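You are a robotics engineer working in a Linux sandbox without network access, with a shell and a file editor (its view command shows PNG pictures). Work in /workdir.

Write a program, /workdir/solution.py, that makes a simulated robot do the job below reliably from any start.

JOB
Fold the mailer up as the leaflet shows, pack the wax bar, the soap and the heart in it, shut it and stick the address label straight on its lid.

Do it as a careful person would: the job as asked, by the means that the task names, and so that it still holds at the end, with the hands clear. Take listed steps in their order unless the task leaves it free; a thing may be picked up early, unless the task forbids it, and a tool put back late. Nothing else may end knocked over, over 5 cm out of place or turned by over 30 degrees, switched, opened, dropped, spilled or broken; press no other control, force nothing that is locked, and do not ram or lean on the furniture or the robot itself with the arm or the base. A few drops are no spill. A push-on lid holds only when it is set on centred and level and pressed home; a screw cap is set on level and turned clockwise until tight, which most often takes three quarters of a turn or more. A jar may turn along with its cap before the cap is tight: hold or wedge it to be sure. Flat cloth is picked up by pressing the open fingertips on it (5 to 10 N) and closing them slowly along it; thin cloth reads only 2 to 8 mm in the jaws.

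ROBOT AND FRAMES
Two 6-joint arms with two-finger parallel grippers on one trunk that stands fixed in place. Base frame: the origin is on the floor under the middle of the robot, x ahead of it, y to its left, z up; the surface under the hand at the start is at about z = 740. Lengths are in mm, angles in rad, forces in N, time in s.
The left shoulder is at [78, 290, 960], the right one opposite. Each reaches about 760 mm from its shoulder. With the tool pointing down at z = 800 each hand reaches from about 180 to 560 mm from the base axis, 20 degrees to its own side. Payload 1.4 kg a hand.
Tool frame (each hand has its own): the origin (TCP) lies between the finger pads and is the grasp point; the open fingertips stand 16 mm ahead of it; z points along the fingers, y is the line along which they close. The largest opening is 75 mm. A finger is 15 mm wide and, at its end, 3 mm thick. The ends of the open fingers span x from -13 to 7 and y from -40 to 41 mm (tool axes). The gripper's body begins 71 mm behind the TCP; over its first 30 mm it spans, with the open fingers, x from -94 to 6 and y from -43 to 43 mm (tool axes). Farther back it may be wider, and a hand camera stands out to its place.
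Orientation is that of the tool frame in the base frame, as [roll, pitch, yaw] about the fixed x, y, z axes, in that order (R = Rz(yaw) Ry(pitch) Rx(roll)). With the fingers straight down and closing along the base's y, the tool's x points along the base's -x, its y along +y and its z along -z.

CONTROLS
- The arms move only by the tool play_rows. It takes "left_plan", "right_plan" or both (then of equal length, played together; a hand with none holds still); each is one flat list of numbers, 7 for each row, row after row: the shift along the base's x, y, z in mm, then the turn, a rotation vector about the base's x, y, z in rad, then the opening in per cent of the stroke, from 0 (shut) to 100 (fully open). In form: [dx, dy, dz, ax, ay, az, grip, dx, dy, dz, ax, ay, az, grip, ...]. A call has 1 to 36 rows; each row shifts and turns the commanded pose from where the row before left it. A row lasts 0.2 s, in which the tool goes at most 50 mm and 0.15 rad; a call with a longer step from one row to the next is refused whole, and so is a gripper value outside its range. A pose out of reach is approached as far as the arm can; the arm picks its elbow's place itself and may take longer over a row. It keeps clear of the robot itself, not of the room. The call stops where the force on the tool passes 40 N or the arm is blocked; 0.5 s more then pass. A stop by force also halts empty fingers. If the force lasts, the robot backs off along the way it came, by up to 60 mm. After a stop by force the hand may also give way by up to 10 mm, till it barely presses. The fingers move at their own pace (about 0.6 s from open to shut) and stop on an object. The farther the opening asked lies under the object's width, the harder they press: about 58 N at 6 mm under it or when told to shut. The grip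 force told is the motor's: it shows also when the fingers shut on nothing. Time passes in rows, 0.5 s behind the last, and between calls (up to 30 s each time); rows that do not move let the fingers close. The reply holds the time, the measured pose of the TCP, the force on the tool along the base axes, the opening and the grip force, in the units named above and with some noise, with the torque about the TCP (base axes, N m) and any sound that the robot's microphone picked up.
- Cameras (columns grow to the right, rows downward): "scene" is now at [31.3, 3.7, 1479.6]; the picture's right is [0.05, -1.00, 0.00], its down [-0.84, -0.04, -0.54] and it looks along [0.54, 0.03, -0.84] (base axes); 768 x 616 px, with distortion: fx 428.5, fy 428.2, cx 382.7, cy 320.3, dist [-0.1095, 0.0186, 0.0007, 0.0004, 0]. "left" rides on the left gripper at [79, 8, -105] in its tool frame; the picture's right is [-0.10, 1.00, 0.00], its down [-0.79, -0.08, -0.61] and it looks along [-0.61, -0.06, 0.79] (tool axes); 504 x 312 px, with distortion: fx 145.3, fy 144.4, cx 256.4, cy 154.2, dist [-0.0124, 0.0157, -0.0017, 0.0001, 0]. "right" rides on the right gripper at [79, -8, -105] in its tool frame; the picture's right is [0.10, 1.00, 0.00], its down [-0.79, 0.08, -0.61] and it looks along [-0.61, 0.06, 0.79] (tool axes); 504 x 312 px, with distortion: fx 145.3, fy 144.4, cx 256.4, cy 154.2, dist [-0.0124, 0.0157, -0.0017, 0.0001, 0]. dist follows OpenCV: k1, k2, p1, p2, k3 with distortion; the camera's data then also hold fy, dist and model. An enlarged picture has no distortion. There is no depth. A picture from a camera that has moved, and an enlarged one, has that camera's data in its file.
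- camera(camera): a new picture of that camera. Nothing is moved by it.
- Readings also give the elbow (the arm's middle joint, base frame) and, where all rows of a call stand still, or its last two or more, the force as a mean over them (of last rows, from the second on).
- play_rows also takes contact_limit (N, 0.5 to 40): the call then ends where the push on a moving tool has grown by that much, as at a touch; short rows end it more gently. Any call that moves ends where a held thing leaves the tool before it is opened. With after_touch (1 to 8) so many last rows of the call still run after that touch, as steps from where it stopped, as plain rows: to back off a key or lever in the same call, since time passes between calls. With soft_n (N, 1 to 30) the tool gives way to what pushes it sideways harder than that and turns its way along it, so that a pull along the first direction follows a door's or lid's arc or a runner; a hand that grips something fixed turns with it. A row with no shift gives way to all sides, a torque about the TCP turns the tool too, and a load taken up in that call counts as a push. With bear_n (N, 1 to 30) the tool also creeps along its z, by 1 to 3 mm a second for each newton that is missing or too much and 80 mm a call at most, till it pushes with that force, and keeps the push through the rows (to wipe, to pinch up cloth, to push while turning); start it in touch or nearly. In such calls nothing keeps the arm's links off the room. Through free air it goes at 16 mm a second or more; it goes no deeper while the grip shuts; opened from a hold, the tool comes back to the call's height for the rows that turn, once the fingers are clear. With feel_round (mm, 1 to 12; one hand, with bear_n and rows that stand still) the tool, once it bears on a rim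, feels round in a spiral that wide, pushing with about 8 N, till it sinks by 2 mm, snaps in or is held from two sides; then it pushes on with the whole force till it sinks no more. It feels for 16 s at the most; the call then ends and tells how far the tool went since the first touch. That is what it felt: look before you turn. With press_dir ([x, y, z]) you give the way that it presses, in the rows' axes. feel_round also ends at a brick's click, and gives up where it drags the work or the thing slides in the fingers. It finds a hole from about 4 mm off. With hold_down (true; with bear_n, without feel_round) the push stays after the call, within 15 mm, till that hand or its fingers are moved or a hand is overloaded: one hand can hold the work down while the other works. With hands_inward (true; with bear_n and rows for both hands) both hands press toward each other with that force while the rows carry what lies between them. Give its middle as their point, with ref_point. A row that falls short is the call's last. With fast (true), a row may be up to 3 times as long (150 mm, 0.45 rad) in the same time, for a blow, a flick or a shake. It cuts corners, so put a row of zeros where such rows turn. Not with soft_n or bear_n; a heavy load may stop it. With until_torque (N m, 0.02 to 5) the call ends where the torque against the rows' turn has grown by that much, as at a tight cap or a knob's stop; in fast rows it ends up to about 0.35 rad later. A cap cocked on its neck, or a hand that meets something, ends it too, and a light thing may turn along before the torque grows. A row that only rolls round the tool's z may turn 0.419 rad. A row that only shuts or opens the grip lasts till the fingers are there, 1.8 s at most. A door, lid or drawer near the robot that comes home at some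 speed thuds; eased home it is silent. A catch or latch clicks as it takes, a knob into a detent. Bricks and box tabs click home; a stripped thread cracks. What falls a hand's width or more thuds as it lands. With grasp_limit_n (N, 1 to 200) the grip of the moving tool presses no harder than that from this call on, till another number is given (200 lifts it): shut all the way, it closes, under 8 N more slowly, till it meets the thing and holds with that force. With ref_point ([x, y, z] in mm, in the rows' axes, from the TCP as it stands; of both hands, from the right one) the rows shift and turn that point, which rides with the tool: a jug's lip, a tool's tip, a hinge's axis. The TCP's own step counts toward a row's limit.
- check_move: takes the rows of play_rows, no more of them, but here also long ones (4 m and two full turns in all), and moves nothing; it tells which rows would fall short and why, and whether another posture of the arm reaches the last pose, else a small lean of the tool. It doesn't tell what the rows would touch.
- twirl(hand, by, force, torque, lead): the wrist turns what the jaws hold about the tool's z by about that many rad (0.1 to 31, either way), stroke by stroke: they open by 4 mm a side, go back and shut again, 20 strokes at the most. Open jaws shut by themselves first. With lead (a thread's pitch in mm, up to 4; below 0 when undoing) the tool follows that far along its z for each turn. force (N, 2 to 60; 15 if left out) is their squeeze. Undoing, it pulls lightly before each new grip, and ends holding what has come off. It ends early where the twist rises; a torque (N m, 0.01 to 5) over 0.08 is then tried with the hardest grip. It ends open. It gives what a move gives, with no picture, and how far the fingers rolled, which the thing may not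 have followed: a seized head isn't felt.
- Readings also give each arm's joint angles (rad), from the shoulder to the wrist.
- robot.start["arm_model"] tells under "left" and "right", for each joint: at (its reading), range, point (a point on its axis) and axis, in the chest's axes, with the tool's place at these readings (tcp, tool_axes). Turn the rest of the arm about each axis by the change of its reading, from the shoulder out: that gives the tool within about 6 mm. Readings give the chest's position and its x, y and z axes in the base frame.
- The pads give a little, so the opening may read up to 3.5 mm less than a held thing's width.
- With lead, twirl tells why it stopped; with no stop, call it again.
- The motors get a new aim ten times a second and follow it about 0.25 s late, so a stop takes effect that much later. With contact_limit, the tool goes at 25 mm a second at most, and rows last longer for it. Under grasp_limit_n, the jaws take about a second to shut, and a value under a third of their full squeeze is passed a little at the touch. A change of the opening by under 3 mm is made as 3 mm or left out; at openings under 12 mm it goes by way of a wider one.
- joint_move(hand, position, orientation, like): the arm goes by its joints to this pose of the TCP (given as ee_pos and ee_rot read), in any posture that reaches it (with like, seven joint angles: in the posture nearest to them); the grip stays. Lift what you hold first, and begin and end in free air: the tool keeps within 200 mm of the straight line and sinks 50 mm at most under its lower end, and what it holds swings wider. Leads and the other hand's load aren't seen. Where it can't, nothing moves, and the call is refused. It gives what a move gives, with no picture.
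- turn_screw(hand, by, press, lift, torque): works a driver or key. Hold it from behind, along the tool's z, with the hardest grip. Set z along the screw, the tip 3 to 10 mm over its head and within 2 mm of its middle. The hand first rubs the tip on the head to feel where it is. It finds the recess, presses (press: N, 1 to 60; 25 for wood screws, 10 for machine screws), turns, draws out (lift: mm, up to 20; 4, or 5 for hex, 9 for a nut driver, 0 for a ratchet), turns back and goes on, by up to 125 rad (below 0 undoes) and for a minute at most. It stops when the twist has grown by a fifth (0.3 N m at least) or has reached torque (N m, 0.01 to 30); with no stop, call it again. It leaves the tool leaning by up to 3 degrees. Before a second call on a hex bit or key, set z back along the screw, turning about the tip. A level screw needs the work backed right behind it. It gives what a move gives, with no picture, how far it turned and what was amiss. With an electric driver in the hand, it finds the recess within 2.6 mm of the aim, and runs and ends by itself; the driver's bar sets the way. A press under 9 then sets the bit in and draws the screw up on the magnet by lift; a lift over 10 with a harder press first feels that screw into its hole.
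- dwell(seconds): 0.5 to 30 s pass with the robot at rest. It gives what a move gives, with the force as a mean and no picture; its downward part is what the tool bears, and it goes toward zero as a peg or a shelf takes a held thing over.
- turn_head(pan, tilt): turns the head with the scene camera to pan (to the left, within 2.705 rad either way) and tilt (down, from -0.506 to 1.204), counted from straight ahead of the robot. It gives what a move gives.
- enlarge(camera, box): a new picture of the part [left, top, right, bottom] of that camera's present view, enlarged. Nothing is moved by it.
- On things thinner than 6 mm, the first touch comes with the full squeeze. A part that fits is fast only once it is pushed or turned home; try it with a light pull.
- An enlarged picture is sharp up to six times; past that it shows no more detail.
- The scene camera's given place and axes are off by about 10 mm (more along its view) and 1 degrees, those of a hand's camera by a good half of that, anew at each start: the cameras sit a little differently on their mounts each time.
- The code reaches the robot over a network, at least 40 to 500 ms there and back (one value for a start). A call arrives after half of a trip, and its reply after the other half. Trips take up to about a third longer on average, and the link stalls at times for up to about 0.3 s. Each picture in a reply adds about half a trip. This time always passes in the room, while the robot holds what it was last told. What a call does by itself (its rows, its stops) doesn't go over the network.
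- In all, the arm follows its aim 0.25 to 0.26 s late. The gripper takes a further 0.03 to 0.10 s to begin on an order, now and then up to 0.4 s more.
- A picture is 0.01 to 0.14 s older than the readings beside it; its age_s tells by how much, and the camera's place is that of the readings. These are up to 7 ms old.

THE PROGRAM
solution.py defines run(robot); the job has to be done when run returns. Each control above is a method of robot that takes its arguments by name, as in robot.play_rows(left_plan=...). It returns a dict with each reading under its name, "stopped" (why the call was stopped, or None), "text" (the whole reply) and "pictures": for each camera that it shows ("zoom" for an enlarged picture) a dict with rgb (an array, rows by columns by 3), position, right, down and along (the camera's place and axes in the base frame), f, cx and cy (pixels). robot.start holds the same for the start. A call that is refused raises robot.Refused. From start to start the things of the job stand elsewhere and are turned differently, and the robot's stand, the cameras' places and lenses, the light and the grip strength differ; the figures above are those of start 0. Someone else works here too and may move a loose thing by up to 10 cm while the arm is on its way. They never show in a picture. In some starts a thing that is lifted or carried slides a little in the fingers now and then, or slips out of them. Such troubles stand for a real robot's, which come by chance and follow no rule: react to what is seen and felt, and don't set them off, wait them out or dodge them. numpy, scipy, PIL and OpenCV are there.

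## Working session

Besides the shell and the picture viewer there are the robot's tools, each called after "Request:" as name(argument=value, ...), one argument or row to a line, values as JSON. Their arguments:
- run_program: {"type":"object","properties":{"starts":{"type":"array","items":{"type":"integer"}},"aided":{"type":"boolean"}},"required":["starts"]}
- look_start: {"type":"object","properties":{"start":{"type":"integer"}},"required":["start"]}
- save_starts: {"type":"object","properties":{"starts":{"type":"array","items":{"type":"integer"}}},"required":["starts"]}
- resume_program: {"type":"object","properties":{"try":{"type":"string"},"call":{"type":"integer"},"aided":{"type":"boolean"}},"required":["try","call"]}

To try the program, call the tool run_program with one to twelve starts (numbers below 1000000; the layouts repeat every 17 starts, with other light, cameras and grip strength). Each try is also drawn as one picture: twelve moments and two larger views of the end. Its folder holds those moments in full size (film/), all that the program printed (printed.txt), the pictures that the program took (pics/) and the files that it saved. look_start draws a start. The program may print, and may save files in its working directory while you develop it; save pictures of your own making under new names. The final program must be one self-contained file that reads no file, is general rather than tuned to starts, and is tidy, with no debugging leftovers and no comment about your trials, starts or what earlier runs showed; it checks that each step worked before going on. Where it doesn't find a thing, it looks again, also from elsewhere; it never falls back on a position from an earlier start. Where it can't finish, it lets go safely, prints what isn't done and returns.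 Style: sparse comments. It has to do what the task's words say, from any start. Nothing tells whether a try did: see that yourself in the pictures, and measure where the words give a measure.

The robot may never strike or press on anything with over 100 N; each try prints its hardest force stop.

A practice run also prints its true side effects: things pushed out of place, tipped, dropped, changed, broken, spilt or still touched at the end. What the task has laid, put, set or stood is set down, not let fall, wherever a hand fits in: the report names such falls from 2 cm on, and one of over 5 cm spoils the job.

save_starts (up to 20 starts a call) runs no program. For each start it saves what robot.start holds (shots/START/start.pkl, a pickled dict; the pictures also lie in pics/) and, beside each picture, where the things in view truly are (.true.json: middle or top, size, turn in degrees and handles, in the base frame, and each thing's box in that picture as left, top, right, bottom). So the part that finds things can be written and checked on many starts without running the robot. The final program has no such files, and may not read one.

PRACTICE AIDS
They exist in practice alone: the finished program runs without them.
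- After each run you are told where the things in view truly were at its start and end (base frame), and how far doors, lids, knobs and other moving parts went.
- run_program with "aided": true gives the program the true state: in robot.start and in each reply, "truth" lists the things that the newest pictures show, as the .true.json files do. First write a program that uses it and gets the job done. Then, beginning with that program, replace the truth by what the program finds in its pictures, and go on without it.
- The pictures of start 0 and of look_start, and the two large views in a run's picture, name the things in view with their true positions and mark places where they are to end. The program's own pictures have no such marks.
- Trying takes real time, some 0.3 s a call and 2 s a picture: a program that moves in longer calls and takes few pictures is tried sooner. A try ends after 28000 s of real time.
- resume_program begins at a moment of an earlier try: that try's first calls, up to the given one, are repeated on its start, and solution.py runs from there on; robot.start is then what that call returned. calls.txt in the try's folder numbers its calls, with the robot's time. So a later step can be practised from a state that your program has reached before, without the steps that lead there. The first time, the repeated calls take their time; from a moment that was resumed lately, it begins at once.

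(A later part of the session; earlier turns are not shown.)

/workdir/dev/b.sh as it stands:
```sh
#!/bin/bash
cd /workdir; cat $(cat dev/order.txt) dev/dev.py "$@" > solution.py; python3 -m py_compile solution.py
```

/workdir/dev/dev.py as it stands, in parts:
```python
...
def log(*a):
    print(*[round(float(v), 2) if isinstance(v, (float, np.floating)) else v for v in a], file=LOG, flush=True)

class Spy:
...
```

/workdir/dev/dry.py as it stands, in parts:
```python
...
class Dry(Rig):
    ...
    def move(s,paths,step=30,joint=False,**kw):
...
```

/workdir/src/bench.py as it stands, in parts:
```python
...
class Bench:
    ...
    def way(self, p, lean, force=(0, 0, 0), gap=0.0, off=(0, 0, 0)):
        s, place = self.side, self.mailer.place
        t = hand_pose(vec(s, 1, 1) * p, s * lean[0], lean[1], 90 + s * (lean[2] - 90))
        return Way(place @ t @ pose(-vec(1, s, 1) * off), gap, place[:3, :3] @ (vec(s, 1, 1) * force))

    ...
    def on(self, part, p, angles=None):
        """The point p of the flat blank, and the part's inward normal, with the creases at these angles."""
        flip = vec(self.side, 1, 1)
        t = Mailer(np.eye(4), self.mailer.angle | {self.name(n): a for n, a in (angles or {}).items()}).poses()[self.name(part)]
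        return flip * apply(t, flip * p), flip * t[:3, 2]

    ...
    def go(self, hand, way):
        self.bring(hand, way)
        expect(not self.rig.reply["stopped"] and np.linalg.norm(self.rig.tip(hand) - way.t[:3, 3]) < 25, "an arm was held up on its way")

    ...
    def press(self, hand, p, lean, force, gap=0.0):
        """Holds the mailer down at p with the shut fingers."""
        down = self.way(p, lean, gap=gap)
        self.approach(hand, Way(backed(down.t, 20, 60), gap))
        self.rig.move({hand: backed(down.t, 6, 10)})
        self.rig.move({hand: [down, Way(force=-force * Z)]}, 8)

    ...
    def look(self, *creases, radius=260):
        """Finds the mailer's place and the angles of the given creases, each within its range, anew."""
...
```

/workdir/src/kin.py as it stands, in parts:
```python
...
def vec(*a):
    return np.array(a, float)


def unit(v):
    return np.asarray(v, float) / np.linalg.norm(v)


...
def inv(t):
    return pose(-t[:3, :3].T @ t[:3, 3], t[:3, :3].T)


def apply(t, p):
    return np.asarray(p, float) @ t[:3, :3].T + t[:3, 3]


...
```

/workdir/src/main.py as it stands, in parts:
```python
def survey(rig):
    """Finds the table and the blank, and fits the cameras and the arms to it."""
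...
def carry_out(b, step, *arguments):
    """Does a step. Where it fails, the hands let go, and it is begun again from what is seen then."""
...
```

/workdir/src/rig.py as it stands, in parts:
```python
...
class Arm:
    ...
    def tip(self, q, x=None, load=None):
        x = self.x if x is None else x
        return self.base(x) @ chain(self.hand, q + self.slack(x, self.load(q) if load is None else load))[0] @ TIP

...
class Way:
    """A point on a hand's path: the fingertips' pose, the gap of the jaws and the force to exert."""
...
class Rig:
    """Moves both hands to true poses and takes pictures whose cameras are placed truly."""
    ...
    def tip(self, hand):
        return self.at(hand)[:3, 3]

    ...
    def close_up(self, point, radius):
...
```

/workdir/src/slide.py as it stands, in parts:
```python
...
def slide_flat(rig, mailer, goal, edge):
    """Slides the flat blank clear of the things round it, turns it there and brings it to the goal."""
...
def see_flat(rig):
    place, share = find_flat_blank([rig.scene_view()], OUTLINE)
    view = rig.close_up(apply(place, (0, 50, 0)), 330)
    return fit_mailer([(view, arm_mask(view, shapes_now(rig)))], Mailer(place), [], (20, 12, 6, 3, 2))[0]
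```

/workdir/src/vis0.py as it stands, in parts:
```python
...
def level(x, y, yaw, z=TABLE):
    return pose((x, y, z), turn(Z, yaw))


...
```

```bash
cd /workdir && cat > dev/e42.py <<'E'
def under(b,name,dz,twist,lx,ox,pause):
    rig=b.rig
    def roll(p, lean, force=(0, 0, 0), lean_x=0):
        return b.way(vec(*p)+(0,0,dz), (lean_x+lx, lean, 180+twist), force, off=(ox, -2, 0))
    def lifted(angle, lean, y=293, push=3, lean_x=0):
        p = b.on("tuck", (-30, y, 0), {"back": angle, "lid": angle, "tuck": angle / 4})[0]
        inward = unit(vec(-30, 59, 0) - p)
        return roll(p, lean, push * inward + 0.1 * angle * np.cross(inward, X), lean_x)
    b.go(L, roll((-30, 303, 45), -20))
    rig.move({L: [roll((-30, 302, 15), -20), roll((-30, 301, 0), -20), roll((-30, 301, 0), -20, (0, 0, -2))]}, 8)
    z0=apply(inv(b.mailer.place),rig.tip(L))
    if pause: rig.move({L: [roll((-30, 294, 0), -20, f) for f in ((0,-1,-2),(0,-4,-2),(0,-4,-1.5))]},4); rig.move({L: roll((-30, 294, 0), -20, (0,-3,-1))},4)
    else: rig.move({L: [roll((-30, 294, 0), lean, force) for lean, force in ((-20, (0, -1, -2)), (-20, (0, -4, -2)), (-20, (0, -3, -0.5)), (-5, (0, -3, -0.5)))]+[lifted(0.5, 5)]}, 4)
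    z1=apply(inv(b.mailer.place),rig.tip(L))
    rig.move({L: ([roll((-30, 294, 0), -5, (0,-3,-0.5)),lifted(0.5, 5)] if pause else [])+[lifted(1.5, 20), lifted(2.5, 56), lifted(4, 62, 275, 1)]}, 4)
    rig.close_up(apply(b.mailer.place,(0,200,10)),25)
    a=[t['now'] for t in rig.robot.truth if t['name']=='mailer lid'][0]
    log('RESULT',name,int(a>2),z0,z1,apply(inv(b.mailer.place),rig.tip(L)))
    rig.move({L: [lifted(4, 62, 305, 0), b.way((-30,310,60),(0,30,180)), b.way((-30,280,30),(0,0,180))]},15)
    rig.move({L: [b.way((-30,280,3),(0,0,180)),Way(force=-5*Z),Way(),b.way((-30,285,40),(0,-10,180))]},10)
def run(robot):
    robot=Spy(robot); b=survey(Rig(robot))
    try:
        carry_out(b,clear_goods)
        b.mailer = slide_flat(b.rig, see_flat(b.rig), level(max(390, b.edge + 140), -10, 0), b.edge)
        b.press(R, (-25, -42, 2), (-1, -53, 179), 15)
        for k in range(3):
            for v in (('plus',1,8,-3,5,True),('minus',1,-8,9,-4,True),('pause',1,0,0,0,True),('plusfast',1,8,-3,5,False),('old',0,0,0,0,False)): under(b,*v)
            b.look()
    except Exception: log('FAILED',traceback.format_exc()[-700:])
E
dev/b.sh dev/e42.py
```

```text
(no output)
```

Request:
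run_program(
  starts=[23,19,36,38],
  aided=true,
)

```text
start 23: the program ran to its end; ended at 527 s after 217 calls; force stops 0; side effects: order box is still touched; picture: runs/081_start23/film.png
truly, at the start (base frame, mm): mailer middle [511.0, -165.0, 741.0], turned -28.0 degrees; wax bar middle [430.0, 254.0, 748.0], turned -119.0 degrees; mailer inside top [512.0, -161.0, 743.0], turned -28.0 degrees; soap middle [452.0, 426.0, 748.0], turned 150.0 degrees; heart middle [585.0, 244.0, 748.0], turned 115.0 degrees; address label middle [503.0, -386.0, 815.0], turned -93.0 degrees; label feeder middle [544.0, -389.0, 777.0], turned -93.0 degrees; mailer front wall middle [469.0, -244.0, 741.0], turned to 0.0 degrees (shut 90.0, open 0.0); mailer right front ear middle [576.0, -300.0, 741.0], turned to -0.0 degrees (shut 90.0, open 0.0); mailer left front ear middle [362.0, -187.0, 741.0], turned to -0.0 degrees (shut 90.0, open 0.0)
truly, at the end (base frame, mm): mailer middle [397.0, -13.0, 741.0], turned 0.0 degrees; wax bar middle [574.0, 361.0, 748.0], turned -172.0 degrees; mailer inside top [397.0, -9.0, 743.0], turned 0.0 degrees; soap middle [566.0, 452.0, 748.0], turned -163.0 degrees; heart middle [390.0, 460.0, 748.0], turned 118.0 degrees; address label middle [503.0, -386.0, 815.0], turned -93.0 degrees; mailer front wall middle [396.0, -103.0, 742.0], turned to 0.1 degrees (shut 90.0, open 0.0); mailer tuck flap middle [399.0, 252.0, 742.0], turned to 0.0 degrees (shut 90.0, open 0.0); mailer left front ear middle [275.0, -101.0, 742.0], turned to 0.1 degrees (shut 90.0, open 0.0); mailer lid middle [398.0, 167.0, 742.0], turned to -0.0 degrees (shut 90.0, open 0.0); mailer left outer wall middle [267.0, -12.0, 742.0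], turned to 0.0 degrees (shut 90.0, open 0.0); mailer left lid wing middle [288.0, 168.0, 742.0], turned to 0.2 degrees (shut 90.0, open 0.0); mailer right front ear middle [517.0, -103.0, 742.0], turned to 0.0 degrees (shut 90.0, open 0.0); mailer back wall middle [397.0, 78.0, 742.0], turned to 0.0 degrees (shut 90.0, open 0.0); mailer left wall top middle [232.0, -12.0, 742.0], turned to -0.0 degrees (shut 90.0, open 0.0); mailer right outer wall middle [527.0, -14.0, 742.0], turned to 0.0 degrees (shut 90.0, open 0.0)
truly, parts that move: mailer front wall turns from 90 (shut) to 0 (open) degrees: 0 at the start, 0 to 0.1 on the way, 0.1 at the end; mailer right front ear turns from 90 (shut) to 0 (open) degrees: -0 at the start, -0 to -0 on the way, 0 at the end; mailer left front ear turns from 90 (shut) to 0 (open) degrees: -0 at the start, -0 to 0.1 on the way, 0.1 at the end; mailer left outer wall turns from 90 (shut) to 0 (open) degrees: -0 at the start, -0 to -0 on the way, 0 at the end; mailer left back ear turns from 90 (shut) to 0 (open) degrees: 0 at the start, 0 to 0 on the way, 0 at the end; mailer left lid wing turns from 90 (shut) to 0 (open) degrees: 0 at the start, 0 to 0.2 on the way, 0.2 at the end; mailer left wall top turns from 90 (shut) to 0 (open) degrees: 0 at the start, 0 to 0 on the way, -0 at the end; mailer left inner wall turns from 90 (shut) to 0 (open) degrees: 0 at the start, 0 to 0 on the way, 0 at the end

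start 19: the program ran to its end; ended at 472 s after 223 calls; force stops 0; side effects: order box is still touched; picture: runs/081_start19/film.png
truly, at the start (base frame, mm): mailer middle [341.0, -151.0, 741.0], turned -111.0 degrees; wax bar middle [430.0, 287.0, 748.0], turned 74.0 degrees; mailer inside top [344.0, -153.0, 743.0], turned -111.0 degrees; soap middle [629.0, 174.0, 748.0], turned 175.0 degrees; heart middle [536.0, 133.0, 748.0], turned -67.0 degrees; address label middle [305.0, -453.0, 815.0], turned -78.0 degrees; mailer front wall middle [256.0, -119.0, 741.0], turned to 0.0 degrees (shut 90.0, open 0.0); mailer left front ear middle [301.0, -6.0, 741.0], turned to -0.0 degrees (shut 90.0, open 0.0); mailer right front ear middle [214.0, -232.0, 741.0], turned to -0.0 degrees (shut 90.0, open 0.0); mailer back wall middle [425.0, -184.0, 741.0], turned to -0.0 degrees (shut 90.0, open 0.0); mailer left outer wall middle [387.0, -30.0, 741.0], turned to -0.0 degrees (shut 90.0, open 0.0); mailer right outer wall middle [294.0, -273.0, 741.0], turned to -0.0 degrees (shut 90.0, open 0.0); mailer left wall top middle [400.0, 3.0, 741.0], turned to 0.0 degrees (shut 90.0, open 0.0); mailer right wall top middle [281.0, -305.0, 741.0], turned to 0.0 degrees (shut 90.0, open 0.0); mailer left back ear middle [467.0, -70.0, 741.0], turned to 0.0 degrees (shut 90.0, open 0.0); mailer right back ear middle [380.0, -296.0, 741.0], turned to 0.0 degrees (shut 90.0, open 0.0)
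truly, at the end (base frame, mm): mailer middle [381.0, -7.0, 741.0], turned -1.0 degrees; wax bar middle [549.0, 460.0, 748.0], turned 17.0 degrees; mailer inside top [381.0, -3.0, 743.0], turned -1.0 degrees; soap middle [551.0, 370.0, 748.0], turned -173.0 degrees; heart middle [350.0, 456.0, 748.0], turned -61.0 degrees; mailer front wall middle [380.0, -97.0, 742.0], turned to 0.1 degrees (shut 90.0, open 0.0); mailer tuck flap middle [386.0, 258.0, 742.0], turned to -0.0 degrees (shut 90.0, open 0.0); mailer left front ear middle [259.0, -94.0, 742.0], turned to 0.0 degrees (shut 90.0, open 0.0); mailer lid middle [385.0, 172.0, 742.0], turned to -0.0 degrees (shut 90.0, open 0.0); mailer left outer wall middle [251.0, -5.0, 742.0], turned to 0.0 degrees (shut 90.0, open 0.0); mailer left lid wing middle [274.0, 175.0, 742.0], turned to 0.1 degrees (shut 90.0, open 0.0); mailer right front ear middle [501.0, -98.0, 742.0], turned to 0.0 degrees (shut 90.0, open 0.0); mailer back wall middle [383.0, 84.0, 742.0], turned to 0.0 degrees (shut 90.0, open 0.0); mailer left wall top middle [217.0, -4.0, 742.0], turned to 0.1 degrees (shut 90.0, open 0.0); mailer right outer wall middle [511.0, -9.0, 742.0], turned to 0.0 degrees (shut 90.0, open 0.0); mailer left back ear middle [262.0, 84.0, 742.0], turned to 0.0 degrees (shut 90.0, open 0.0)
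truly, parts that move: mailer front wall turns from 90 (shut) to 0 (open) degrees: 0 at the start, 0 to 0.1 on the way, 0.1 at the end; mailer left front ear turns from 90 (shut) to 0 (open) degrees: -0 at the start, -0 to -0 on the way, 0 at the end; mailer right front ear turns from 90 (shut) to 0 (open) degrees: -0 at the start, -0 to -0 on the way, 0 at the end; mailer back wall turns from 90 (shut) to 0 (open) degrees: -0 at the start, -0 to 4.7 on the way, 0 at the end; mailer left outer wall turns from 90 (shut) to 0 (open) degrees: -0 at the start, -0 to -0 on the way, 0 at the end; mailer right outer wall turns from 90 (shut) to 0 (open) degrees: -0 at the start, -0 to -0 on the way, 0 at the end; mailer left wall top turns from 90 (shut) to 0 (open) degrees: 0 at the start, 0 to 0.1 on the way, 0.1 at the end; mailer right wall top turns from 90 (shut) to 0 (open) degrees: 0 at the start, 0 to 0.1 on the way, 0.1 at the end

start 36: the program ran to its end; ended at 466 s after 218 calls; force stops 0; side effects: order box is still touched; picture: runs/081_start36/film.png
truly, at the start (base frame, mm): mailer middle [341.0, -151.0, 741.0], turned -111.0 degrees; wax bar middle [430.0, 287.0, 748.0], turned 74.0 degrees; mailer inside top [344.0, -153.0, 743.0], turned -111.0 degrees; soap middle [629.0, 174.0, 748.0], turned 175.0 degrees; heart middle [536.0, 133.0, 748.0], turned -67.0 degrees; address label middle [305.0, -453.0, 815.0], turned -78.0 degrees; mailer right outer wall middle [294.0, -273.0, 741.0], turned to -0.0 degrees (shut 90.0, open 0.0); mailer back wall middle [425.0, -184.0, 741.0], turned to -0.0 degrees (shut 90.0, open 0.0); mailer right back ear middle [380.0, -296.0, 741.0], turned to 0.0 degrees (shut 90.0, open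 0.0); mailer front wall middle [256.0, -119.0, 741.0], turned to 0.0 degrees (shut 90.0, open 0.0); mailer right wall top middle [281.0, -305.0, 741.0], turned to 0.0 degrees (shut 90.0, open 0.0); mailer right front ear middle [214.0, -232.0, 741.0], turned to -0.0 degrees (shut 90.0, open 0.0); mailer right inner wall middle [269.0, -337.0, 741.0], turned to 0.0 degrees (shut 90.0, open 0.0); mailer lid middle [508.0, -216.0, 741.0], turned to -0.0 degrees (shut 90.0, open 0.0); mailer left outer wall middle [387.0, -30.0, 741.0], turned to -0.0 degrees (shut 90.0, open 0.0); mailer right lid wing middle [469.0, -319.0, 741.0], turned to 0.0 degrees (shut 90.0, open 0.0)
truly, at the end (base frame, mm): mailer middle [386.0, -5.0, 741.0], turned 0.0 degrees; wax bar middle [551.0, 461.0, 748.0], turned 17.0 degrees; mailer inside top [386.0, -1.0, 743.0], turned 0.0 degrees; soap middle [551.0, 368.0, 748.0], turned -172.0 degrees; heart middle [350.0, 456.0, 748.0], turned -64.0 degrees; address label middle [305.0, -453.0, 815.0], turned -78.0 degrees; mailer front wall middle [386.0, -95.0, 742.0], turned to 0.1 degrees (shut 90.0, open 0.0); mailer tuck flap middle [388.0, 260.0, 742.0], turned to -0.0 degrees (shut 90.0, open 0.0); mailer left front ear middle [265.0, -94.0, 742.0], turned to 0.0 degrees (shut 90.0, open 0.0); mailer left outer wall middle [256.0, -4.0, 742.0], turned to 0.0 degrees (shut 90.0, open 0.0); mailer lid middle [387.0, 174.0, 742.0], turned to -0.0 degrees (shut 90.0, open 0.0); mailer left lid wing middle [277.0, 176.0, 742.0], turned to 0.0 degrees (shut 90.0, open 0.0); mailer right front ear middle [507.0, -95.0, 742.0], turned to 0.0 degrees (shut 90.0, open 0.0); mailer back wall middle [387.0, 85.0, 742.0], turned to 0.0 degrees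 (shut 90.0, open 0.0); mailer left wall top middle [221.0, -4.0, 742.0], turned to -0.0 degrees (shut 90.0, open 0.0); mailer right outer wall middle [516.0, -6.0, 742.0], turned to 0.0 degrees (shut 90.0, open 0.0)
truly, parts that move: mailer right outer wall turns from 90 (shut) to 0 (open) degrees: -0 at the start, -0 to -0 on the way, 0 at the end; mailer back wall turns from 90 (shut) to 0 (open) degrees: -0 at the start, -0 to 5 on the way, 0 at the end; mailer right back ear turns from 90 (shut) to 0 (open) degrees: 0 at the start, 0 to 0 on the way, 0 at the end; mailer front wall turns from 90 (shut) to 0 (open) degrees: 0 at the start, 0 to 0.1 on the way, 0.1 at the end; mailer right wall top turns from 90 (shut) to 0 (open) degrees: 0 at the start, 0 to 0.4 on the way, 0.4 at the end; mailer right front ear turns from 90 (shut) to 0 (open) degrees: -0 at the start, -0 to -0 on the way, 0 at the end; mailer right inner wall turns from 90 (shut) to 0 (open) degrees: 0 at the start, 0 to 0.3 on the way, 0.3 at the end; mailer lid turns from 90 (shut) to 0 (open) degrees: -0 at the start, -0.1 to 4.8 on the way, -0 at the end

start 38: the program ran to its end; ended at 412 s after 199 calls; force stops 0; side effects: order box is still touched; picture: runs/081_start38/film.png
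truly, at the start (base frame, mm): mailer middle [386.0, -65.0, 741.0], turned -15.0 degrees; wax bar middle [228.0, 449.0, 748.0], turned -87.0 degrees; mailer inside top [387.0, -61.0, 743.0], turned -15.0 degrees; soap middle [506.0, 306.0, 748.0], turned 0.0 degrees; heart middle [272.0, 282.0, 748.0], turned 176.0 degrees; address label middle [385.0, -379.0, 815.0], turned -63.0 degrees; mailer front wall middle [364.0, -153.0, 741.0], turned to 0.0 degrees (shut 90.0, open 0.0); mailer tuck flap middle [453.0, 191.0, 741.0], turned to -0.0 degrees (shut 90.0, open 0.0); mailer left front ear middle [247.0, -121.0, 741.0], turned to -0.0 degrees (shut 90.0, open 0.0); mailer left outer wall middle [261.0, -33.0, 741.0], turned to -0.0 degrees (shut 90.0, open 0.0); mailer left lid wing middle [325.0, 137.0, 741.0], turned to 0.0 degrees (shut 90.0, open 0.0); mailer left wall top middle [227.0, -24.0, 741.0], turned to 0.0 degrees (shut 90.0, open 0.0); mailer lid middle [431.0, 108.0, 741.0], turned to -0.0 degrees (shut 90.0, open 0.0); mailer back wall middle [409.0, 23.0, 741.0], turned to -0.0 degrees (shut 90.0, open 0.0); mailer left back ear middle [291.0, 51.0, 741.0], turned to 0.0 degrees (shut 90.0, open 0.0); mailer left inner wall middle [194.0, -15.0, 741.0], turned to 0.0 degrees (shut 90.0, open 0.0)
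truly, at the end (base frame, mm): mailer middle [401.0, -4.0, 741.0], turned 0.0 degrees; wax bar middle [228.0, 449.0, 748.0], turned -87.0 degrees; mailer inside top [401.0, 0.0, 743.0], turned 0.0 degrees; soap middle [562.0, 463.0, 748.0], turned 18.0 degrees; heart middle [580.0, 371.0, 748.0], turned 100.0 degrees; address label middle [385.0, -379.0, 815.0], turned -63.0 degrees; mailer front wall middle [400.0, -94.0, 742.0], turned to 0.0 degrees (shut 90.0, open 0.0); mailer tuck flap middle [403.0, 261.0, 742.0], turned to -0.0 degrees (shut 90.0, open 0.0); mailer left front ear middle [279.0, -92.0, 742.0], turned to 0.0 degrees (shut 90.0, open 0.0); mailer lid middle [402.0, 176.0, 742.0], turned to -0.0 degrees (shut 90.0, open 0.0); mailer left outer wall middle [271.0, -3.0, 741.0], turned to 0.0 degrees (shut 90.0, open 0.0); mailer left lid wing middle [292.0, 177.0, 742.0], turned to 0.1 degrees (shut 90.0, open 0.0); mailer right front ear middle [521.0, -94.0, 742.0], turned to 0.0 degrees (shut 90.0, open 0.0); mailer back wall middle [402.0, 87.0, 742.0], turned to 0.0 degrees (shut 90.0, open 0.0); mailer left wall top middle [236.0, -2.0, 742.0], turned to -0.0 degrees (shut 90.0, open 0.0); mailer right outer wall middle [531.0, -5.0, 742.0], turned to 0.0 degrees (shut 90.0, open 0.0)
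truly, parts that move: mailer front wall turns from 90 (shut) to 0 (open) degrees: 0 at the start, 0 to 0 on the way, 0 at the end; mailer tuck flap turns from 90 (shut) to 0 (open) degrees: -0 at the start, -0 to 0.9 on the way, -0 at the end; mailer left front ear turns from 90 (shut) to 0 (open) degrees: -0 at the start, -0 to -0 on the way, 0 at the end; mailer left outer wall turns from 90 (shut) to 0 (open) degrees: -0 at the start, -0 to -0 on the way, 0 at the end; mailer left lid wing turns from 90 (shut) to 0 (open) degrees: 0 at the start, 0 to 0.1 on the way, 0.1 at the end; mailer left wall top turns from 90 (shut) to 0 (open) degrees: 0 at the start, 0 to 0 on the way, -0 at the end; mailer lid turns from 90 (shut) to 0 (open) degrees: -0 at the start, -0 to 4.5 on the way, -0 at the end; mailer back wall turns from 90 (shut) to 0 (open) degrees: -0 at the start, -0 to 4.5 on the way, 0 at the end
```

```bash
cd /workdir; for v in plus minus pause plusfast old; do echo -n "$v: "; for d in runs/081_*; do echo -n "$(grep "RESULT $v " $d/log.txt | awk '{printf $3}') "; done; echo; done; ls runs | tail -8; cat dev/e42.py
```

```text
plus: 011 100 100 000 
minus: 000 000 001 000 
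pause: 111 111 111 110 
plusfast: 110 100 000 000 
old: 001 111 101 010 
080_start21
080_start23
080_start36
080_start38
081_start19
081_start23
081_start36
081_start38
def under(b,name,dz,twist,lx,ox,pause):
    rig=b.rig
    def roll(p, lean, force=(0, 0, 0), lean_x=0):
        return b.way(vec(*p)+(0,0,dz), (lean_x+lx, lean, 180+twist), force, off=(ox, -2, 0))
    def lifted(angle, lean, y=293, push=3, lean_x=0):
        p = b.on("tuck", (-30, y, 0), {"back": angle, "lid": angle, "tuck": angle / 4})[0]
        inward = unit(vec(-30, 59, 0) - p)
        return roll(p, lean, push * inward + 0.1 * angle * np.cross(inward, X), lean_x)
    b.go(L, roll((-30, 303, 45), -20))
    rig.move({L: [roll((-30, 302, 15), -20), roll((-30, 301, 0), -20), roll((-30, 301, 0), -20, (0, 0, -2))]}, 8)
    z0=apply(inv(b.mailer.place),rig.tip(L))
    if pause: rig.move({L: [roll((-30, 294, 0), -20, f) for f in ((0,-1,-2),(0,-4,-2),(0,-4,-1.5))]},4); rig.move({L: roll((-30, 294, 0), -20, (0,-3,-1))},4)
    else: rig.move({L: [roll((-30, 294, 0), lean, force) for lean, force in ((-20, (0, -1, -2)), (-20, (0, -4, -2)), (-20, (0, -3, -0.5)), (-5, (0, -3, -0.5)))]+[lifted(0.5, 5)]}, 4)
    z1=apply(inv(b.mailer.place),rig.tip(L))
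    rig.move({L: ([roll((-30, 294, 0), -5, (0,-3,-0.5)),lifted(0.5, 5)] if pause else [])+[lifted(1.5, 20), lifted(2.5, 56), lifted(4, 62, 275, 1)]}, 4)
    rig.close_up(apply(b.mailer.place,(0,200,10)),25)
    a=[t['now'] for t in rig.robot.truth if t['name']=='mailer lid'][0]
    log('RESULT',name,int(a>2),z0,z1,apply(inv(b.mailer.place),rig.tip(L)))
    rig.move({L: [lifted(4, 62, 305, 0), b.way((-30,310,60),(0,30,180)), b.way((-30,280,30),(0,0,180))]},15)
    rig.move({L: [b.way((-30,280,3),(0,0,180)),Way(force=-5*Z),Way(),b.way((-30,285,40),(0,-10,180))]},10)
def run(robot):
    robot=Spy(robot); b=survey(Rig(robot))
    try:
        carry_out(b,clear_goods)
        b.mailer = slide_flat(b.rig, see_flat(b.rig), level(max(390, b.edge + 140), -10, 0), b.edge)
        b.press(R, (-25, -42, 2), (-1, -53, 179), 15)
        for k in range(3):
            for v in (('plus',1,8,-3,5,True),('minus',1,-8,9,-4,True),('pause',1,0,0,0,True),('plusfast',1,8,-3,5,False),('old',0,0,0,0,False)): under(b,*v)
            b.look()
    except Exception: log('FAILED',traceback.format_exc()[-700:])
```

```bash
cd /workdir; cat src/fold.py
```

```text
GRIP = 15


def raise_back(b, most):
    """Rolls a finger under the end of the tuck, lifts the lid on it and pushes the back wall over."""
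    rig = b.rig

    def roll(p, lean, force=(0, 0, 0), lean_x=0):
        return b.way(p, (lean_x, lean, 180), force, off=(0, -2, 0))

    def lifted(angle, lean, y=293, push=3, lean_x=0):
        p = b.on("tuck", (-30, y, 0), {"back": angle, "lid": angle, "tuck": angle / 4})[0]
        inward = unit(vec(-30, 59, 0) - p)
        return roll(p, lean, push * inward + 0.1 * angle * np.cross(inward, X), lean_x)

    def at(angle, force=0.0):
        return b.push("back", {"back": angle}, (-30, 104, -1.5), (0, max(135 - angle, 5), 180), force)

    b.press(R, (-25, -42, 2), (-1, -53, 179), 15)
    if b.mailer.angle["back"] < 25:
        b.go(L, roll((-30, 303, 45), -20))
        rig.move({L: [roll((-30, 302, 15), -20), roll((-30, 301, 0), -20), roll((-30, 301, 0), -20, (0, 0, -2))]}, 8)
        rig.move({L: [roll((-30, 294, 0), lean, force) for lean, force in ((-20, (0, -1, -2)), (-20, (0, -4, -2)), (-20, (0, -3, -0.5)), (-5, (0, -3, -0.5)))]
                     + [lifted(0.5, 5), lifted(1.5, 20), lifted(2.5, 56), lifted(4, 62, 275, 1)]}, 4)
        rig.move({L: [lifted(8, 62, 275, 0, -20), b.way((-30, 255, 80), (-33, 65, 183))]}, 8); Q(b, 'under', (0, 90, 10), [L])
        if b.look(("back", 0, 40), ("lid", 0, 30), ("tuck", 0, 20))["back"] < 6:
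            b.leave(L)
            return b.leave(R)
        rig.move({L: [b.way((-30, y, z), lean) for y, z, lean in ((226, 91, (-32, 72, 185)), (181, 87, (-28, 72, 185)), (135, 87, (-24, 71, 180)),
                                                                  (102, 80, (-15, 57, 180)), (73, 68, (-10, 45, 180)))]}, 10)
    else:
        b.go(L, Way(backed(at(b.mailer.angle["back"] - 20).t, 50), 0))
    rig.move({R: Way(force=-20 * Z)})
    rig.move({L: [at(a, 2) for a in (85, 100, 112, 125)] + [at(138, 8), at(most, 12)]}, 12)
    rig.ask("dwell", seconds=4); Q(b, 'over', (0, 50, 40), [L])
    rig.move({L: [at(a) for a in (140, 130, 115, 100, 85)] + [b.way((-30, 120, 50), (-10, 55, 180)), b.way((-30, 200, 120), (-10, 45, 180))]}, 14)
    b.mailer = b.mailer.bent({"back": 85, "lid": 0, "tuck": 0, "left back ear": -15, "right back ear": -15})
    b.leave(R)


def raise_front(b):
    rig, a = b.rig, b.mailer.angle
    grab = b.push("tuck", {}, (-30, 275, CARD / 2), (-25, 90 - a["back"] - a["lid"] - a["tuck"], 180), gap=50)
    b.approach(L, Way(backed(grab.t, 50), 50))
    rig.move({L: grab}, 15)
    rig.grip(L, 0, grasp_limit_n=GRIP)
    expect(rig.width(L) > 1, "the tuck is not in the fingers")
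    level_again = b.carry(L, level(425, 45, -25), about(PANELS["back"].crease, -24))
    low = (0, -54, 180)
    b.go(R, b.way((-35, -140, 40), low))
    rig.move({R: [b.way((-35, -135, 7), low), b.way((-35, -102, 5), low)]}, 12)
    rig.move({L: level_again}, 10)
    b.leave(L, 50, 10, gap=40)
    b.press(L, (-30, 16, 2), (-22, 3, 180), 22, 16)
    b.look(("front", 5, 35), ("back", 65, 95))
    over_front(b)


def over_front(b):
    rig = b.rig

    def at(angle, force=0):
        return b.push("front", {"front": angle}, (-35, -103, -1.5), (0, -np.interp(angle, (30, 70, 90, 110, 130), (56, 36, 28, 36, 50)), 180), force)

    rig.move({R: [at(20, 4), at(45, 5)]}, 8)
    b.fold(R, [at(a, np.interp(a, (65, 100, 130, 140), (5.5, 3.3, 3.3, 8))) for a in range(50, 141, 10)]); S(b, 'over')
    rig.move({R: [at(a) for a in (130, 110, 90, 65)] + [b.way((-35, -140, 75), (0, -45, 180))]}, 14)
    b.leave(L)


def hold_front(b, x, lean):
    """Pinches the front wall with the hand that doesn't work on this side, and stands the wall up."""
    rig, hand, angle = b.rig, b.holder, b.mailer.angle["front"]
    grab = b.push("front", {}, (x, -96, CARD / 2), (lean, 0, 180), gap=36)
    grab.t = pose(grab.t[:3, 3], about(b.mailer.crease("front"), angle - 90)[:3, :3] @ grab.t[:3, :3])
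    b.approach(hand, Way(backed(grab.t, 25, 35), 36))
    rig.move({hand: grab}, 12)
    rig.grip(hand, 0, grasp_limit_n=GRIP)
    expect(rig.width(hand) > 1, "the front wall is not in the fingers")
    if angle < 86:
        rig.move({hand: about(b.mailer.crease("front"), 87 - angle) @ grab.t})
        b.mailer.angle["front"] = 87


def fold_ears(b):
    rig, hand = b.rig, b.worker
    ears = {"front ear": ((137, -92, -2), {0: (35, -18, -6), 40: (41, -22, -12), 80: (52, -7, -11), 120: (46, 5, -10), 160: (36, 10, -10)}),
            "back ear": ((140, 85, -2), {30: (55, 5, -70), 60: (60, -6, -68), 75: (57, -16, -45), 90: (54, -12, -15),
                                         120: (43, -20, -10), 160: (39, -25, -18)})}
    for ear, (p, leans) in ears.items():
        def at(angle, force=0.0):
            return b.push(ear, {ear: angle}, p, curve(angle, leans), force)

        now = b.mailer.angle[b.name(ear)]
        if now > 82:
            continue
        before = at(now - 25)
        b.go(hand, Way(backed(before.t, 45, 15), 0))
        rig.move({hand: [before, at(now, 1)]}, 12)
        b.fold(hand, [at(a, curve(a, {75: 2.0, 100: 1.2})) for a in (*range(0, 151, 15), 160) if a > now + 5]); S(b, ear)
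        rig.move({hand: [at(a) for a in (150, 125, 100)] + [shifted(backed(at(85).t, 20), 50 * Z)]}, 14); S(b, 'rest')
        b.mailer.angle[b.name(ear)] = 98


def side_way(b, outer, over, force=0.0):
    """The inner finger on the side flap, with the outer wall at one angle and the inner wall turned on from it by another."""
    total = outer + over
    gap = curve(total, {70: 0, 110: 60, 180: 60, 225: 44, 250: 28})
    lean = curve(total, {30: 50, 70: 40, 100: 30, 180: 20, 225: 10, 250: 3})
    top = min(0.7 * over, 90)
    return b.push("inner", {"outer": outer, "top": top, "inner": over - top}, (208, -35, -1.5), (lean, curve(total, {60: 0, 120: -10}), -90), force,
                  gap=gap, off=(0, gap / 2, 0))


def raise_side(b):
    """Raises the outer side wall and breaks the creases at its top."""
    rig, hand = b.rig, b.worker
    held = rig.way[b.holder].t
    rig.move({b.holder: shifted(pose(held[:3, 3], turn(b.mailer.place[:3, 1], -6 * b.side) @ held[:3, :3]), 22 * Z)}, 10)
    low = (49, 0, -90)
    b.go(hand, b.way((255, -38, 40), low))
    rig.move({hand: [b.way((246, -38, 8), low), b.way((212, -38, 7), low)]}, 12); Q(b, 'under')
    rig.move({b.holder: [held, Way(force=-12 * Z)]}, 8); Q(b, 'down')
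    b.fold(hand, [side_way(b, a, 10, 1.5) for a in range(10, 91, 16)] + [side_way(b, 90, a, 3) for a in range(25, 101, 15)], 2)
    Q(b, 'up')
    back = [side_way(b, *a) for a in ((90, 80), (80, 55), (60, 35), (35, 25))]
    rig.move({hand: back + [shifted(back[-1].t, 60 * Z)]}, 14); Q(b, 'rest')


def stand_back(b):
    """Pushes the back wall upright by the lid's wing; only then do its ears fit under the side wall's top."""
    rig, hand, back = b.rig, b.worker, b.mailer.angle["back"]

    def at(angle, force=0.0):
        return b.push("wing", {"back": angle}, (120, 184, -1), (55, -12, 0), force, gap=60, off=(0, -30, 0))

    b.go(hand, Way(backed(at(back - 6).t, 45), 60))
    rig.move({hand: [at(back - 6), at(back, 0.5), at(91, 1.2), at(91, 1.2)]}, 5); Q(b, 'stand', (0, 60, 60))
    rig.move({hand: [at(80), backed(at(80).t, 45)]}, 8)


def roll_side(b):
    """Holds the outer wall shut with one finger, rolls the inner wall over with the other and draws its tabs into the slots."""
    rig, hand = b.rig, b.worker

    def cup(over, outer=90, force=(-2, 0, -3)):
        top = min(0.65 * over, 90)
        angles = {"outer": outer, "top": top, "inner": over - top}
        inner = b.on("inner", (207, -35, 0), angles)[0]
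        outer = b.on("outer", (98.25 + curve(over, {50: 54, 90: 42, 135: 28, 160: 22}), -35, 0), angles)[0]
        dx, _, dz = outer - inner
        return b.way((inner + outer) / 2, (math.degrees(math.atan2(-dz, dx)), -12, -90), force, math.hypot(dx, dz))

    def astride(gap, z, lean=0, force=(-0.5, 0, 0)):
        return b.way((98.5 + (62 - z) * max(-lean, 0) * DEG - max(gap, 9) / 2, -35, z), (lean, -12, -90), force, gap)

    first = cup(60, 85, (0, 0, 0))
    before = pose(apply(about(b.mailer.crease(b.name("outer")), b.mailer.angle[b.name("outer")] - 95), first.t[:3, 3]), first.t[:3, :3])
    b.go(hand, Way(shifted(before, b.mailer.place[:3, :3] @ (36 * b.side, 0, 12)), first.gap))
    rig.move({hand: [before, first, cup(65, 90, (-2, 0, -1))]}, 10, grasp_limit_n=25); Q(b, 'cup')
    b.fold(hand, [cup(over) for over in range(80, 129, 16)], 0); Q(b, 'over')
    rig.move({hand: [astride(44, 26, 12), astride(40, 13), astride(40, 13, -11), astride(31, 13, -11)]}, 5); Q(b, 'low')
    for _ in range(3):
        rig.move({hand: [astride(22, 13, -9), astride(12, 13.5, -5), astride(0, 14, -1), astride(0, 14, 2), astride(0, 14, 2)] + [astride(0, 14)] * 3}, 2); Q(b, 'shut')
        if rig.width(hand) < 11:
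            break
    wall = apply(inv(b.mailer.place), rig.tip(hand))[0] * b.side

    def along(z, gap, force=0):
        return b.way((wall, -35, z), (0, -12, -90), (0, 0, -force), gap)

    rig.move({hand: [Way(gap=15)] * 2 + [along(18, 15)]}, 8); Q(b, 'open')
    rig.grip(hand, 0, grasp_limit_n=4); Q(b, 'light')
    rig.move({hand: [along(4, 0, 20), along(4, 0, 20), along(5, 0)]}, 3); Q(b, 'down')
    rig.move({hand: [along(5, 20), along(8, 40), along(40, 60), b.way((110, -35, 125), (15, -12, -90), gap=70)]}, 12, grasp_limit_n=GRIP); Q(b, 'off')


def seat_side(b):
    """Presses on the side wall's top till the tabs click."""
    rig, hand = b.rig, b.worker

    def at(z, force=0):
        return b.way((95, -22, z), (-2, -18, 0), (0, 0, -force))

    b.approach(hand, at(90))
    rig.move({hand: at(74)}, 8)
    rig.settle(hand, at(74).t[:3, 3])
    rig.move({hand: [Way(shifted(rig.way[hand].t, -9 * Z), force=-f * Z) for f in (0, 5)]}, 6); Q(b, 'on')
    for force in (12, 19, 26):
        if force < 20 or not rig.clicked:
            rig.move({hand: Way(force=-force * Z)}); Q(b, 'f%d' % force)
    b.leave(hand); Q(b, 'off')
```

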